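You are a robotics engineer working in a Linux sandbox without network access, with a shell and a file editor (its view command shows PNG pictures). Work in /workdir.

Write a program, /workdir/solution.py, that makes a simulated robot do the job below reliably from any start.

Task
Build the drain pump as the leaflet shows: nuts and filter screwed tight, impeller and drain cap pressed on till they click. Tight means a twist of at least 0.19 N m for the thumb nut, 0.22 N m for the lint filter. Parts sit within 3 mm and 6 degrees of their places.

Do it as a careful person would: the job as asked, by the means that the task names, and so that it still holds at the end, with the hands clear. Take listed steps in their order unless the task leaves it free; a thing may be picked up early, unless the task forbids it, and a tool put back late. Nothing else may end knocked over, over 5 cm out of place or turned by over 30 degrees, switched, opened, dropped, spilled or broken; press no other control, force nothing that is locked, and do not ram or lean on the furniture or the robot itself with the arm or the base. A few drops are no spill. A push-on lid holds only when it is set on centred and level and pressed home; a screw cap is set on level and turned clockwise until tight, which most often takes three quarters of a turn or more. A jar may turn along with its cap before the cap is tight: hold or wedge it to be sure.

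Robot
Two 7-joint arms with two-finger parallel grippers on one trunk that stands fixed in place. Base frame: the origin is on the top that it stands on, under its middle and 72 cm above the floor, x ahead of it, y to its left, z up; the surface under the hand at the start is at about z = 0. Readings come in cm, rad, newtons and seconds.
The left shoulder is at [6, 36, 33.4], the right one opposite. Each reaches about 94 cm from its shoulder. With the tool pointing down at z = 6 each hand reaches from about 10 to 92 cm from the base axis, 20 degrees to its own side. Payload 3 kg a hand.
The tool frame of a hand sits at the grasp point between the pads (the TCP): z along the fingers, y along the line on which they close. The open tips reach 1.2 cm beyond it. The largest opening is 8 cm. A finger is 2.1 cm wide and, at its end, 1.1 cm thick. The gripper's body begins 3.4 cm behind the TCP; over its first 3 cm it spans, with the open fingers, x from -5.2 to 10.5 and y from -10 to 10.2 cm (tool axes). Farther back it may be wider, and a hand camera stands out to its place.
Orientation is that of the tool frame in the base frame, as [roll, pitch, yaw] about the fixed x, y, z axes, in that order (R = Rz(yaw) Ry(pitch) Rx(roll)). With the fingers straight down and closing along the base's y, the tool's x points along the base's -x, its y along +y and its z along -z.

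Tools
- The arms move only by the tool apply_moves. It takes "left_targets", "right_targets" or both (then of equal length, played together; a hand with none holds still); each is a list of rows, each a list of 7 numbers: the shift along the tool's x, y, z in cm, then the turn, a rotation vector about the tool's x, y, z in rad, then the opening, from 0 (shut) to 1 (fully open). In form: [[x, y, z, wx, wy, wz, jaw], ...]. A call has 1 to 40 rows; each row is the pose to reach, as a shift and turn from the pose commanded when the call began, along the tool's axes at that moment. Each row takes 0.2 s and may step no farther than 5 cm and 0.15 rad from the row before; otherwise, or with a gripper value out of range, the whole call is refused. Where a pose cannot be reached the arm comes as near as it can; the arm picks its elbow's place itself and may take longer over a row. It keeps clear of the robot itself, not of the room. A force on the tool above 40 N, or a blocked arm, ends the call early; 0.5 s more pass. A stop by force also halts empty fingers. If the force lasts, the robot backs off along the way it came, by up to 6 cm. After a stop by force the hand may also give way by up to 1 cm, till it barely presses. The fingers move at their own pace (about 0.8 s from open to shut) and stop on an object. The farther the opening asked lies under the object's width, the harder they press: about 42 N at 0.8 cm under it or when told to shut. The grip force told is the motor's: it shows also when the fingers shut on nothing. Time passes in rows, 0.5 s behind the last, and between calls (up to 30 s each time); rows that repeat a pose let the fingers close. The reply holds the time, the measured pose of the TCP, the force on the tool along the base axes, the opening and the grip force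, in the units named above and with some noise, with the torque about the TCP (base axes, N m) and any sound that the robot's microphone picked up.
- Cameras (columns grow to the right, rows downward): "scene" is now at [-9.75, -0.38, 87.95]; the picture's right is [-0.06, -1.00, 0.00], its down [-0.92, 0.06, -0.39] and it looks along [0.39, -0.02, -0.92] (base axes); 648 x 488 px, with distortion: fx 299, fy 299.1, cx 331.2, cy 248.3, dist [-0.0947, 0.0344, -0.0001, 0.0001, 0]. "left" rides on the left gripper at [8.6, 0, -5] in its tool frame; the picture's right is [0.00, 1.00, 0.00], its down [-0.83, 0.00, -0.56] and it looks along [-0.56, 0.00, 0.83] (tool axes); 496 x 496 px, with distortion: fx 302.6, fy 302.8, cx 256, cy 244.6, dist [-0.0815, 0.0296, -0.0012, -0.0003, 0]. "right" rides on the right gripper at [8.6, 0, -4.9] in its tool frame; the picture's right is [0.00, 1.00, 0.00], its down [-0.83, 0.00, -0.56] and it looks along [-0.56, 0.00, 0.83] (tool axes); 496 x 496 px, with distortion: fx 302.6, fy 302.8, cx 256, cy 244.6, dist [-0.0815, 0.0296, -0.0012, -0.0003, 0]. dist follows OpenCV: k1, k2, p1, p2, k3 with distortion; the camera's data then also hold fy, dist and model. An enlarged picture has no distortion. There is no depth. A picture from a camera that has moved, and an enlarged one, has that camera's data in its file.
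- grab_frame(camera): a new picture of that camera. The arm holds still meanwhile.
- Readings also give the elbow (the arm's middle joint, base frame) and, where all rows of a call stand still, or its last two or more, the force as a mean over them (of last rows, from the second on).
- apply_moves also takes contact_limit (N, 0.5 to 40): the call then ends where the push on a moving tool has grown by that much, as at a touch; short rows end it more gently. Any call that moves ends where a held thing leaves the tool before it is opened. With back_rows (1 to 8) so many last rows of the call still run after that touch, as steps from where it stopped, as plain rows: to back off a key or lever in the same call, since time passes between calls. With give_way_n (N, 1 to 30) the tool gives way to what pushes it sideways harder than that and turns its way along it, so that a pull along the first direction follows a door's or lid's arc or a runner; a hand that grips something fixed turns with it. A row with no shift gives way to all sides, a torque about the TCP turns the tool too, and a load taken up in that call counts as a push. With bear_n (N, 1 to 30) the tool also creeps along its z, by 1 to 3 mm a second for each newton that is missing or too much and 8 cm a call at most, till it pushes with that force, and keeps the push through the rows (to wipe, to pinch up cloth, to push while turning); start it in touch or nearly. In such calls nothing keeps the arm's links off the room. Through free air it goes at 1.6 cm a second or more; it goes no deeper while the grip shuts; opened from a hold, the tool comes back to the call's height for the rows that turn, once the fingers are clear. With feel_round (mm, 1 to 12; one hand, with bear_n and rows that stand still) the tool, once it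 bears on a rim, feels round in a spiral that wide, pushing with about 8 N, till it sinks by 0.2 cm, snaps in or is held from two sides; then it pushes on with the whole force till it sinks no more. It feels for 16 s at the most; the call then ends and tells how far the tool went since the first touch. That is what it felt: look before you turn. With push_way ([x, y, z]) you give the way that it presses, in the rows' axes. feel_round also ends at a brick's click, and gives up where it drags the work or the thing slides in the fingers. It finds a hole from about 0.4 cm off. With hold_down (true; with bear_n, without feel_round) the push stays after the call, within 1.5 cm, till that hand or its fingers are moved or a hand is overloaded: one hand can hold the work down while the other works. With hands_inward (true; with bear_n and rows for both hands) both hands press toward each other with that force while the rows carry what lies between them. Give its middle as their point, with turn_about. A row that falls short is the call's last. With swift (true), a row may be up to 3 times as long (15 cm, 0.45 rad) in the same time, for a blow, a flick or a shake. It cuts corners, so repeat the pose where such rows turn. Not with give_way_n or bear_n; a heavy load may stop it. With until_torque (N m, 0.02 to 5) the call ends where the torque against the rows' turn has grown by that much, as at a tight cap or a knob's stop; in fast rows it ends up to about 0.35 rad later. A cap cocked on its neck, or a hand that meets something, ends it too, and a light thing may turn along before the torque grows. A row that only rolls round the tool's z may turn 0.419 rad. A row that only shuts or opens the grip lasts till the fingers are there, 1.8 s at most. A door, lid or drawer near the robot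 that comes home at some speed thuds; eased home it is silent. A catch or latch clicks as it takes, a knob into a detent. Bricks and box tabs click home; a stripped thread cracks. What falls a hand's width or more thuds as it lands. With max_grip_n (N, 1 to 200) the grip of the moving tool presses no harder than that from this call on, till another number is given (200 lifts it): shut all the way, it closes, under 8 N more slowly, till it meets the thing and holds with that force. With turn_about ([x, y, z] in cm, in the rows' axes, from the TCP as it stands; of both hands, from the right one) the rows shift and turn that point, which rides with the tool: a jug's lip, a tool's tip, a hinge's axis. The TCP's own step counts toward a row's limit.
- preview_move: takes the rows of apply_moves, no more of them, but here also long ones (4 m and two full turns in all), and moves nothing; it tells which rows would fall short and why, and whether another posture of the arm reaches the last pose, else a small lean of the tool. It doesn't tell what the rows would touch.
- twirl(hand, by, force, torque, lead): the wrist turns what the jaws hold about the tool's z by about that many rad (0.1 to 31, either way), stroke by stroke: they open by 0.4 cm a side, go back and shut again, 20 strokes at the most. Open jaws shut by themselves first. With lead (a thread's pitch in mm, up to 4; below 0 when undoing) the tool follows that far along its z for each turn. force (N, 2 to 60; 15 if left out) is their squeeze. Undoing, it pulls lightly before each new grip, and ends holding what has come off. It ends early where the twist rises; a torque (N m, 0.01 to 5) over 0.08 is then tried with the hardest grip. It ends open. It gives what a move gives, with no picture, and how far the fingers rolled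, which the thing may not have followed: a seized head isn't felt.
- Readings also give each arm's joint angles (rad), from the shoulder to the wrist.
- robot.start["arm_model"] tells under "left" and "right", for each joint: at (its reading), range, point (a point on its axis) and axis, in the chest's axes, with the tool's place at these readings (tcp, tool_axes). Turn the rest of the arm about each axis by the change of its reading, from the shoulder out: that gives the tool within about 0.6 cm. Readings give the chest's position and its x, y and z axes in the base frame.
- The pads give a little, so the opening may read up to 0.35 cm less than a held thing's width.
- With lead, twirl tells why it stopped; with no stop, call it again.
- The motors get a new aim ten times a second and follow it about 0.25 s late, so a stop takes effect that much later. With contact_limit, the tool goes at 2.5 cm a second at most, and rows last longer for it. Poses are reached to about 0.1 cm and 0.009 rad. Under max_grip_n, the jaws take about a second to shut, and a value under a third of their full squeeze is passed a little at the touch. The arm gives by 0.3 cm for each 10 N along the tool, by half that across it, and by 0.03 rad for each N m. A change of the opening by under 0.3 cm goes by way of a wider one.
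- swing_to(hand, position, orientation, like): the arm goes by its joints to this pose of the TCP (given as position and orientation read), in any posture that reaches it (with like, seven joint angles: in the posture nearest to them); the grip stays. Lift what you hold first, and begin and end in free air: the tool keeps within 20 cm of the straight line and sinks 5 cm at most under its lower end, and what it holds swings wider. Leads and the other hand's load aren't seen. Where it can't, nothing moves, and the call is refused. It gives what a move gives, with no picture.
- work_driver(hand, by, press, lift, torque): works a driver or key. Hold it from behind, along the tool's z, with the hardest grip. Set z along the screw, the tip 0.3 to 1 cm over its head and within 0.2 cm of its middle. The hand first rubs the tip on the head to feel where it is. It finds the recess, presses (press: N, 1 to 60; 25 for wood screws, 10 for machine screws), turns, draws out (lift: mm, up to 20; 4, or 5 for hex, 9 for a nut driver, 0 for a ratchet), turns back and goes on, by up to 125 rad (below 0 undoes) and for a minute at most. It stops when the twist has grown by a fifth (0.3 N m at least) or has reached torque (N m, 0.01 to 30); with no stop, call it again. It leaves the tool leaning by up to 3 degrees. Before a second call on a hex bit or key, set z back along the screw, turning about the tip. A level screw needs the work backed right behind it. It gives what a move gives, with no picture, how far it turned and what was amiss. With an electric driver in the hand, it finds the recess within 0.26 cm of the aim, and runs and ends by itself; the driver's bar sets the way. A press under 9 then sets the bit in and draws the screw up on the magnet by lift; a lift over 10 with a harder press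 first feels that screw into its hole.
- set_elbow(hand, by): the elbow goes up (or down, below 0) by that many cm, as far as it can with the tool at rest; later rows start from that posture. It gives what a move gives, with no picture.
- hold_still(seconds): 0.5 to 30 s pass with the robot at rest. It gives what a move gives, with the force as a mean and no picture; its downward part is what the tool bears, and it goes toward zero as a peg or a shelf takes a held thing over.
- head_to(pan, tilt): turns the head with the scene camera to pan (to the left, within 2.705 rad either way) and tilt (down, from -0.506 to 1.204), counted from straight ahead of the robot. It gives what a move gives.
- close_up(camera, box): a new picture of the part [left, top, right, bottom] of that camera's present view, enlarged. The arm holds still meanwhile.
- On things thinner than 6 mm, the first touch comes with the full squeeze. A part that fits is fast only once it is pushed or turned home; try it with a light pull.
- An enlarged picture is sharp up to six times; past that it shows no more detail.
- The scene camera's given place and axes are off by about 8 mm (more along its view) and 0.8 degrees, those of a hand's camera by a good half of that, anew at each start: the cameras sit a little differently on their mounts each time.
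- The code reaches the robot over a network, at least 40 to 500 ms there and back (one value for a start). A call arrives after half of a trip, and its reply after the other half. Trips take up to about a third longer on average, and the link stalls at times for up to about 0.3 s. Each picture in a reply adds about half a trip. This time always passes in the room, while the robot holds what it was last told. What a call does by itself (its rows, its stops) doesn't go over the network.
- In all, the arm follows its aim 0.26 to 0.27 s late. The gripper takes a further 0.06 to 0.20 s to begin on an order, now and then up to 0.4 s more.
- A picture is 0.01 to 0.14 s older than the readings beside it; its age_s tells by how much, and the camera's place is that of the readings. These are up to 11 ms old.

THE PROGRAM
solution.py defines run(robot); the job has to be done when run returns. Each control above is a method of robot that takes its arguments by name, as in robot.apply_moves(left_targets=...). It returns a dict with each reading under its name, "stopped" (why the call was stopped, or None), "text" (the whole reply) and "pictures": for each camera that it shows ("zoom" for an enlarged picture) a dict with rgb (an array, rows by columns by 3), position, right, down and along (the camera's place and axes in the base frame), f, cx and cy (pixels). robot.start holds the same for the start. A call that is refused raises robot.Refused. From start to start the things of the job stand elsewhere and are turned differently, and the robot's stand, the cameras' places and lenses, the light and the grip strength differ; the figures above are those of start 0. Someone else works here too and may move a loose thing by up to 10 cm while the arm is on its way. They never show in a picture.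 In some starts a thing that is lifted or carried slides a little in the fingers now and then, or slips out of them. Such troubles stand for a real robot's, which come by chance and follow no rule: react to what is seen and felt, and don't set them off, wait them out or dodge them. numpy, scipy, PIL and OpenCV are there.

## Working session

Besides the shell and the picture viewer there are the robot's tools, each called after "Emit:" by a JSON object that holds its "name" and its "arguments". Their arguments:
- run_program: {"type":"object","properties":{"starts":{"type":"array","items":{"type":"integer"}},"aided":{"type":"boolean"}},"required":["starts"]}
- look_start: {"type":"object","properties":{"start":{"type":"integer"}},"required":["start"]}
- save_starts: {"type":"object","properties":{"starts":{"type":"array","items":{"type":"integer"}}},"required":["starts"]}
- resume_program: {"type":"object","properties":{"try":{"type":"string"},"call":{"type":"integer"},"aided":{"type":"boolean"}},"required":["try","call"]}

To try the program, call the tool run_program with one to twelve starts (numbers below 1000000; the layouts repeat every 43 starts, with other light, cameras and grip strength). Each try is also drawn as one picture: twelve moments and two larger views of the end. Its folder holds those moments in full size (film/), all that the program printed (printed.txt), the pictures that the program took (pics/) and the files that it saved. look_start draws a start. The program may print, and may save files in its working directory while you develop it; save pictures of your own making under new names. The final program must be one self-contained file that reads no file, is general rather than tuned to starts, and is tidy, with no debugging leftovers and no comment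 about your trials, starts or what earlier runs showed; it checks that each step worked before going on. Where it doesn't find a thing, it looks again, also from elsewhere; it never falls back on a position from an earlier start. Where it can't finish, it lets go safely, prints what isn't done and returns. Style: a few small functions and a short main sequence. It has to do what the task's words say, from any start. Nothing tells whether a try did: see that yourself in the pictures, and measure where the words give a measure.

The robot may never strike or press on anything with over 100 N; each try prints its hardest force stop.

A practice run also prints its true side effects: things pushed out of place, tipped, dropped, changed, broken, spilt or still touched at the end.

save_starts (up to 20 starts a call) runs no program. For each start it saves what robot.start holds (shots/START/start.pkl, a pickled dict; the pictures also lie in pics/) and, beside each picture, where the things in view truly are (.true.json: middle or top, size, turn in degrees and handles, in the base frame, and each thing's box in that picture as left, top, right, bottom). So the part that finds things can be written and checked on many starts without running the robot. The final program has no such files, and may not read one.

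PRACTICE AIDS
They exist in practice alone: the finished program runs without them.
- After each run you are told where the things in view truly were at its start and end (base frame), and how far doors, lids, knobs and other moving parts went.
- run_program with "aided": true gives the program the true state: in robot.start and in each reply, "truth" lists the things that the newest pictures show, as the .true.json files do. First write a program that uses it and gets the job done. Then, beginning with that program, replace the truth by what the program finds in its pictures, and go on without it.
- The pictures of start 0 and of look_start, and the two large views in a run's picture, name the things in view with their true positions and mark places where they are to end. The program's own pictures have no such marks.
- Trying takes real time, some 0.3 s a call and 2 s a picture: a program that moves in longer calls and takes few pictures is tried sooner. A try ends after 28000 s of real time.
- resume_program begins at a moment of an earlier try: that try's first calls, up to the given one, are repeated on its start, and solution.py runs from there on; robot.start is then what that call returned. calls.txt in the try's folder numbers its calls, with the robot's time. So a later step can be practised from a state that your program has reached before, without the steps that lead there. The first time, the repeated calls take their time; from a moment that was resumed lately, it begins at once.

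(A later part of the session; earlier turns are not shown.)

Emit:
{"name": "run_program", "arguments": {"starts": [373,374,375]}}

```text
start 373: the program ran to its end; ended at 2062 s after 744 calls; force stops 0; side effects: none; picture: runs/044_start373/film.png
truly, at the start (base frame, cm): magnet rotor middle [40.6, 7.6, 4.5], turned -61.0 degrees; brass bearing middle [42.8, 1.7, 1.8], turned 37.0 degrees; shaft seal middle [26.2, 30.0, 1.5], turned -21.0 degrees; red housing seal middle [33.5, 23.5, 2.0], turned -90.0 degrees; pump housing middle [34.1, -18.0, 5.1], turned -35.0 degrees; green filter seal middle [40.9, 27.0, 2.0], turned -90.0 degrees; thumb nut middle [15.9, 6.9, 1.2], turned -78.0 degrees; thumb nut middle [19.2, -7.5, 1.2], turned -54.0 degrees; impeller middle [22.6, 22.5, 2.0], turned -7.0 degrees; lint filter middle [16.7, -14.8, 3.6], turned -157.0 degrees; drain cap middle [21.6, -30.8, 0.9], turned 0.0 degrees; pump leaflet middle [60.1, 3.2, 13.3], turned -86.0 degrees
truly, at the end (base frame, cm): magnet rotor middle [30.4, 2.0, 6.7], turned -90.0 degrees; brass bearing middle [30.4, 2.0, 7.4], turned 150.0 degrees; pump housing middle [30.6, 2.0, 11.6], turned -91.0 degrees; green filter seal middle [30.4, 2.0, 15.3], turned -23.0 degrees; thumb nut middle [30.4, 6.6, 16.3], turned -165.0 degrees; thumb nut middle [30.4, -2.6, 16.3], turned -8.0 degrees; lint filter middle [30.4, 2.0, 15.5], turned -146.0 degrees; drain cap middle [27.0, -1.3, 11.9], turned -120.0 degrees
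truly, parts that move: door lever turns from 0 (shut) to 40 (open) degrees: -0 at the start, -0 to -0 on the way, -0 at the end
rotor: in, +0.4 mm from its seat
bearing: in, +0.9 mm from its seat
shaft seal: in, +0.3 mm from its seat
impeller: clicked home, +0.9 mm from its seat
red seal: in, +0.1 mm from its seat
housing: in, +0.0 mm from its seat
left nut: tight, -0.4 mm from its seat
right nut: tight, -0.3 mm from its seat
left nut: tight, -0.4 mm from its seat
green seal: in, -0.4 mm from its seat
filter: tight, +0.3 mm from its seat
Trying again: there is no room for the fingers at the drain cap
drain cap: clicked home, +0.0 mm from its seat
The pump is built.

start 374: the program ran to its end; ended at 1708 s after 604 calls; force stops 0; side effects: none; picture: runs/044_start374/film.png
truly, at the start (base frame, cm): magnet rotor middle [48.3, 30.4, 3.5], turned 69.0 degrees; brass bearing middle [15.6, 18.6, 0.8], turned -88.0 degrees; shaft seal middle [18.8, 25.7, 0.5], turned -76.0 degrees; red housing seal middle [33.5, 23.5, 2.0], turned -90.0 degrees; pump housing middle [31.7, -17.1, 5.1], turned 87.0 degrees; green filter seal middle [40.9, 27.0, 2.0], turned -90.0 degrees; thumb nut middle [17.1, -8.9, 1.2], turned -166.0 degrees; thumb nut middle [22.8, 5.6, 2.2], turned 91.0 degrees; impeller middle [24.7, 31.5, 2.0], turned -100.0 degrees; lint filter middle [31.9, -34.9, 2.8], turned -156.0 degrees; drain cap middle [23.1, -26.7, 2.0], turned -105.0 degrees; pump leaflet middle [58.3, -6.2, 13.3], turned -91.0 degrees; pump motor middle [31.7, 2.0, 8.7], turned -90.0 degrees; blue work board middle [32.5, 2.0, 1.0], turned -90.0 degrees
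truly, at the end (base frame, cm): magnet rotor middle [30.3, 2.0, 6.7], turned 155.0 degrees; red housing seal middle [30.2, 1.9, 7.4], turned -139.0 degrees; pump housing middle [30.4, 2.0, 11.6], turned -91.0 degrees; green filter seal middle [30.2, 2.1, 15.3], turned -159.0 degrees; thumb nut middle [30.3, 6.6, 16.3], turned 167.0 degrees; thumb nut middle [30.1, -2.6, 16.3], turned -66.0 degrees; lint filter middle [30.2, 2.0, 15.5], turned 91.0 degrees; drain cap middle [26.8, -1.2, 11.9], turned 113.0 degrees
truly, parts that move: door lever turns from 0 (shut) to 40 (open) degrees: -0 at the start, -0 to -0 on the way, -0 at the end
rotor: in, +1.1 mm from its seat
bearing: in, +0.3 mm from its seat
shaft seal: in, +0.3 mm from its seat
Trying again: the impeller is not where it was just seen
impeller: clicked home, +0.7 mm from its seat
red seal: in, +0.1 mm from its seat
housing: in, +1.0 mm from its seat
left nut: tight, -0.1 mm from its seat
right nut: tight, -0.0 mm from its seat
left nut: tight, -0.0 mm from its seat
green seal: in, +0.1 mm from its seat
filter: tight, +0.9 mm from its seat
drain cap: clicked home, +0.4 mm from its seat
The pump is built.

start 375: the program ran to its end; ended at 1198 s after 501 calls; force stops 0; side effects: none; picture: runs/044_start375/film.png
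truly, at the start (base frame, cm): magnet rotor middle [18.0, 18.5, 3.5], turned 30.0 degrees; brass bearing middle [40.5, 35.6, 0.8], turned 137.0 degrees; shaft seal middle [20.6, 24.2, 1.5], turned -74.0 degrees; red housing seal middle [33.5, 23.5, 2.0], turned -90.0 degrees; pump housing middle [39.3, -25.1, 5.1], turned -176.0 degrees; green filter seal middle [40.9, 27.0, 2.0], turned -90.0 degrees; thumb nut middle [24.7, -24.0, 2.2], turned 93.0 degrees; thumb nut middle [20.5, 7.4, 2.2], turned 140.0 degrees; impeller middle [23.2, 30.5, 2.0], turned 62.0 degrees; lint filter middle [24.4, -14.8, 4.6], turned 170.0 degrees; drain cap middle [23.2, -1.0, 2.0], turned 18.0 degrees; pump leaflet middle [59.4, 1.5, 13.3], turned -95.0 degrees; pump motor middle [31.7, 2.0, 8.7], turned -90.0 degrees; blue work board middle [32.5, 2.0, 1.0], turned -90.0 degrees
truly, at the end (base frame, cm): brass bearing middle [30.5, 2.0, 7.4], turned 134.0 degrees; red housing seal middle [30.5, 1.9, 7.4], turned -137.0 degrees; pump housing middle [30.6, 2.0, 11.7], turned -90.0 degrees; green filter seal middle [30.5, 1.9, 15.3], turned -148.0 degrees; thumb nut middle [30.5, 6.6, 16.3], turned 46.0 degrees; thumb nut middle [30.4, -2.6, 16.3], turned 176.0 degrees; lint filter middle [30.4, 2.0, 15.5], turned 166.0 degrees; drain cap middle [27.1, -1.3, 11.9], turned 17.0 degrees
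truly, parts that move: door lever turns from 0 (shut) to 40 (open) degrees: -0 at the start, -0 to -0 on the way, -0 at the end
rotor: in, +0.4 mm from its seat
bearing: in, +0.6 mm from its seat
shaft seal: in, +0.2 mm from its seat
impeller: clicked home, +0.7 mm from its seat
red seal: in, -0.1 mm from its seat
housing: in, -0.1 mm from its seat
left nut: tight, -0.4 mm from its seat
right nut: tight, -0.2 mm from its seat
left nut: tight, -0.6 mm from its seat
green seal: in, -0.0 mm from its seat
filter: tight, +0.1 mm from its seat
drain cap: clicked home, -0.2 mm from its seat
The pump is built.
```

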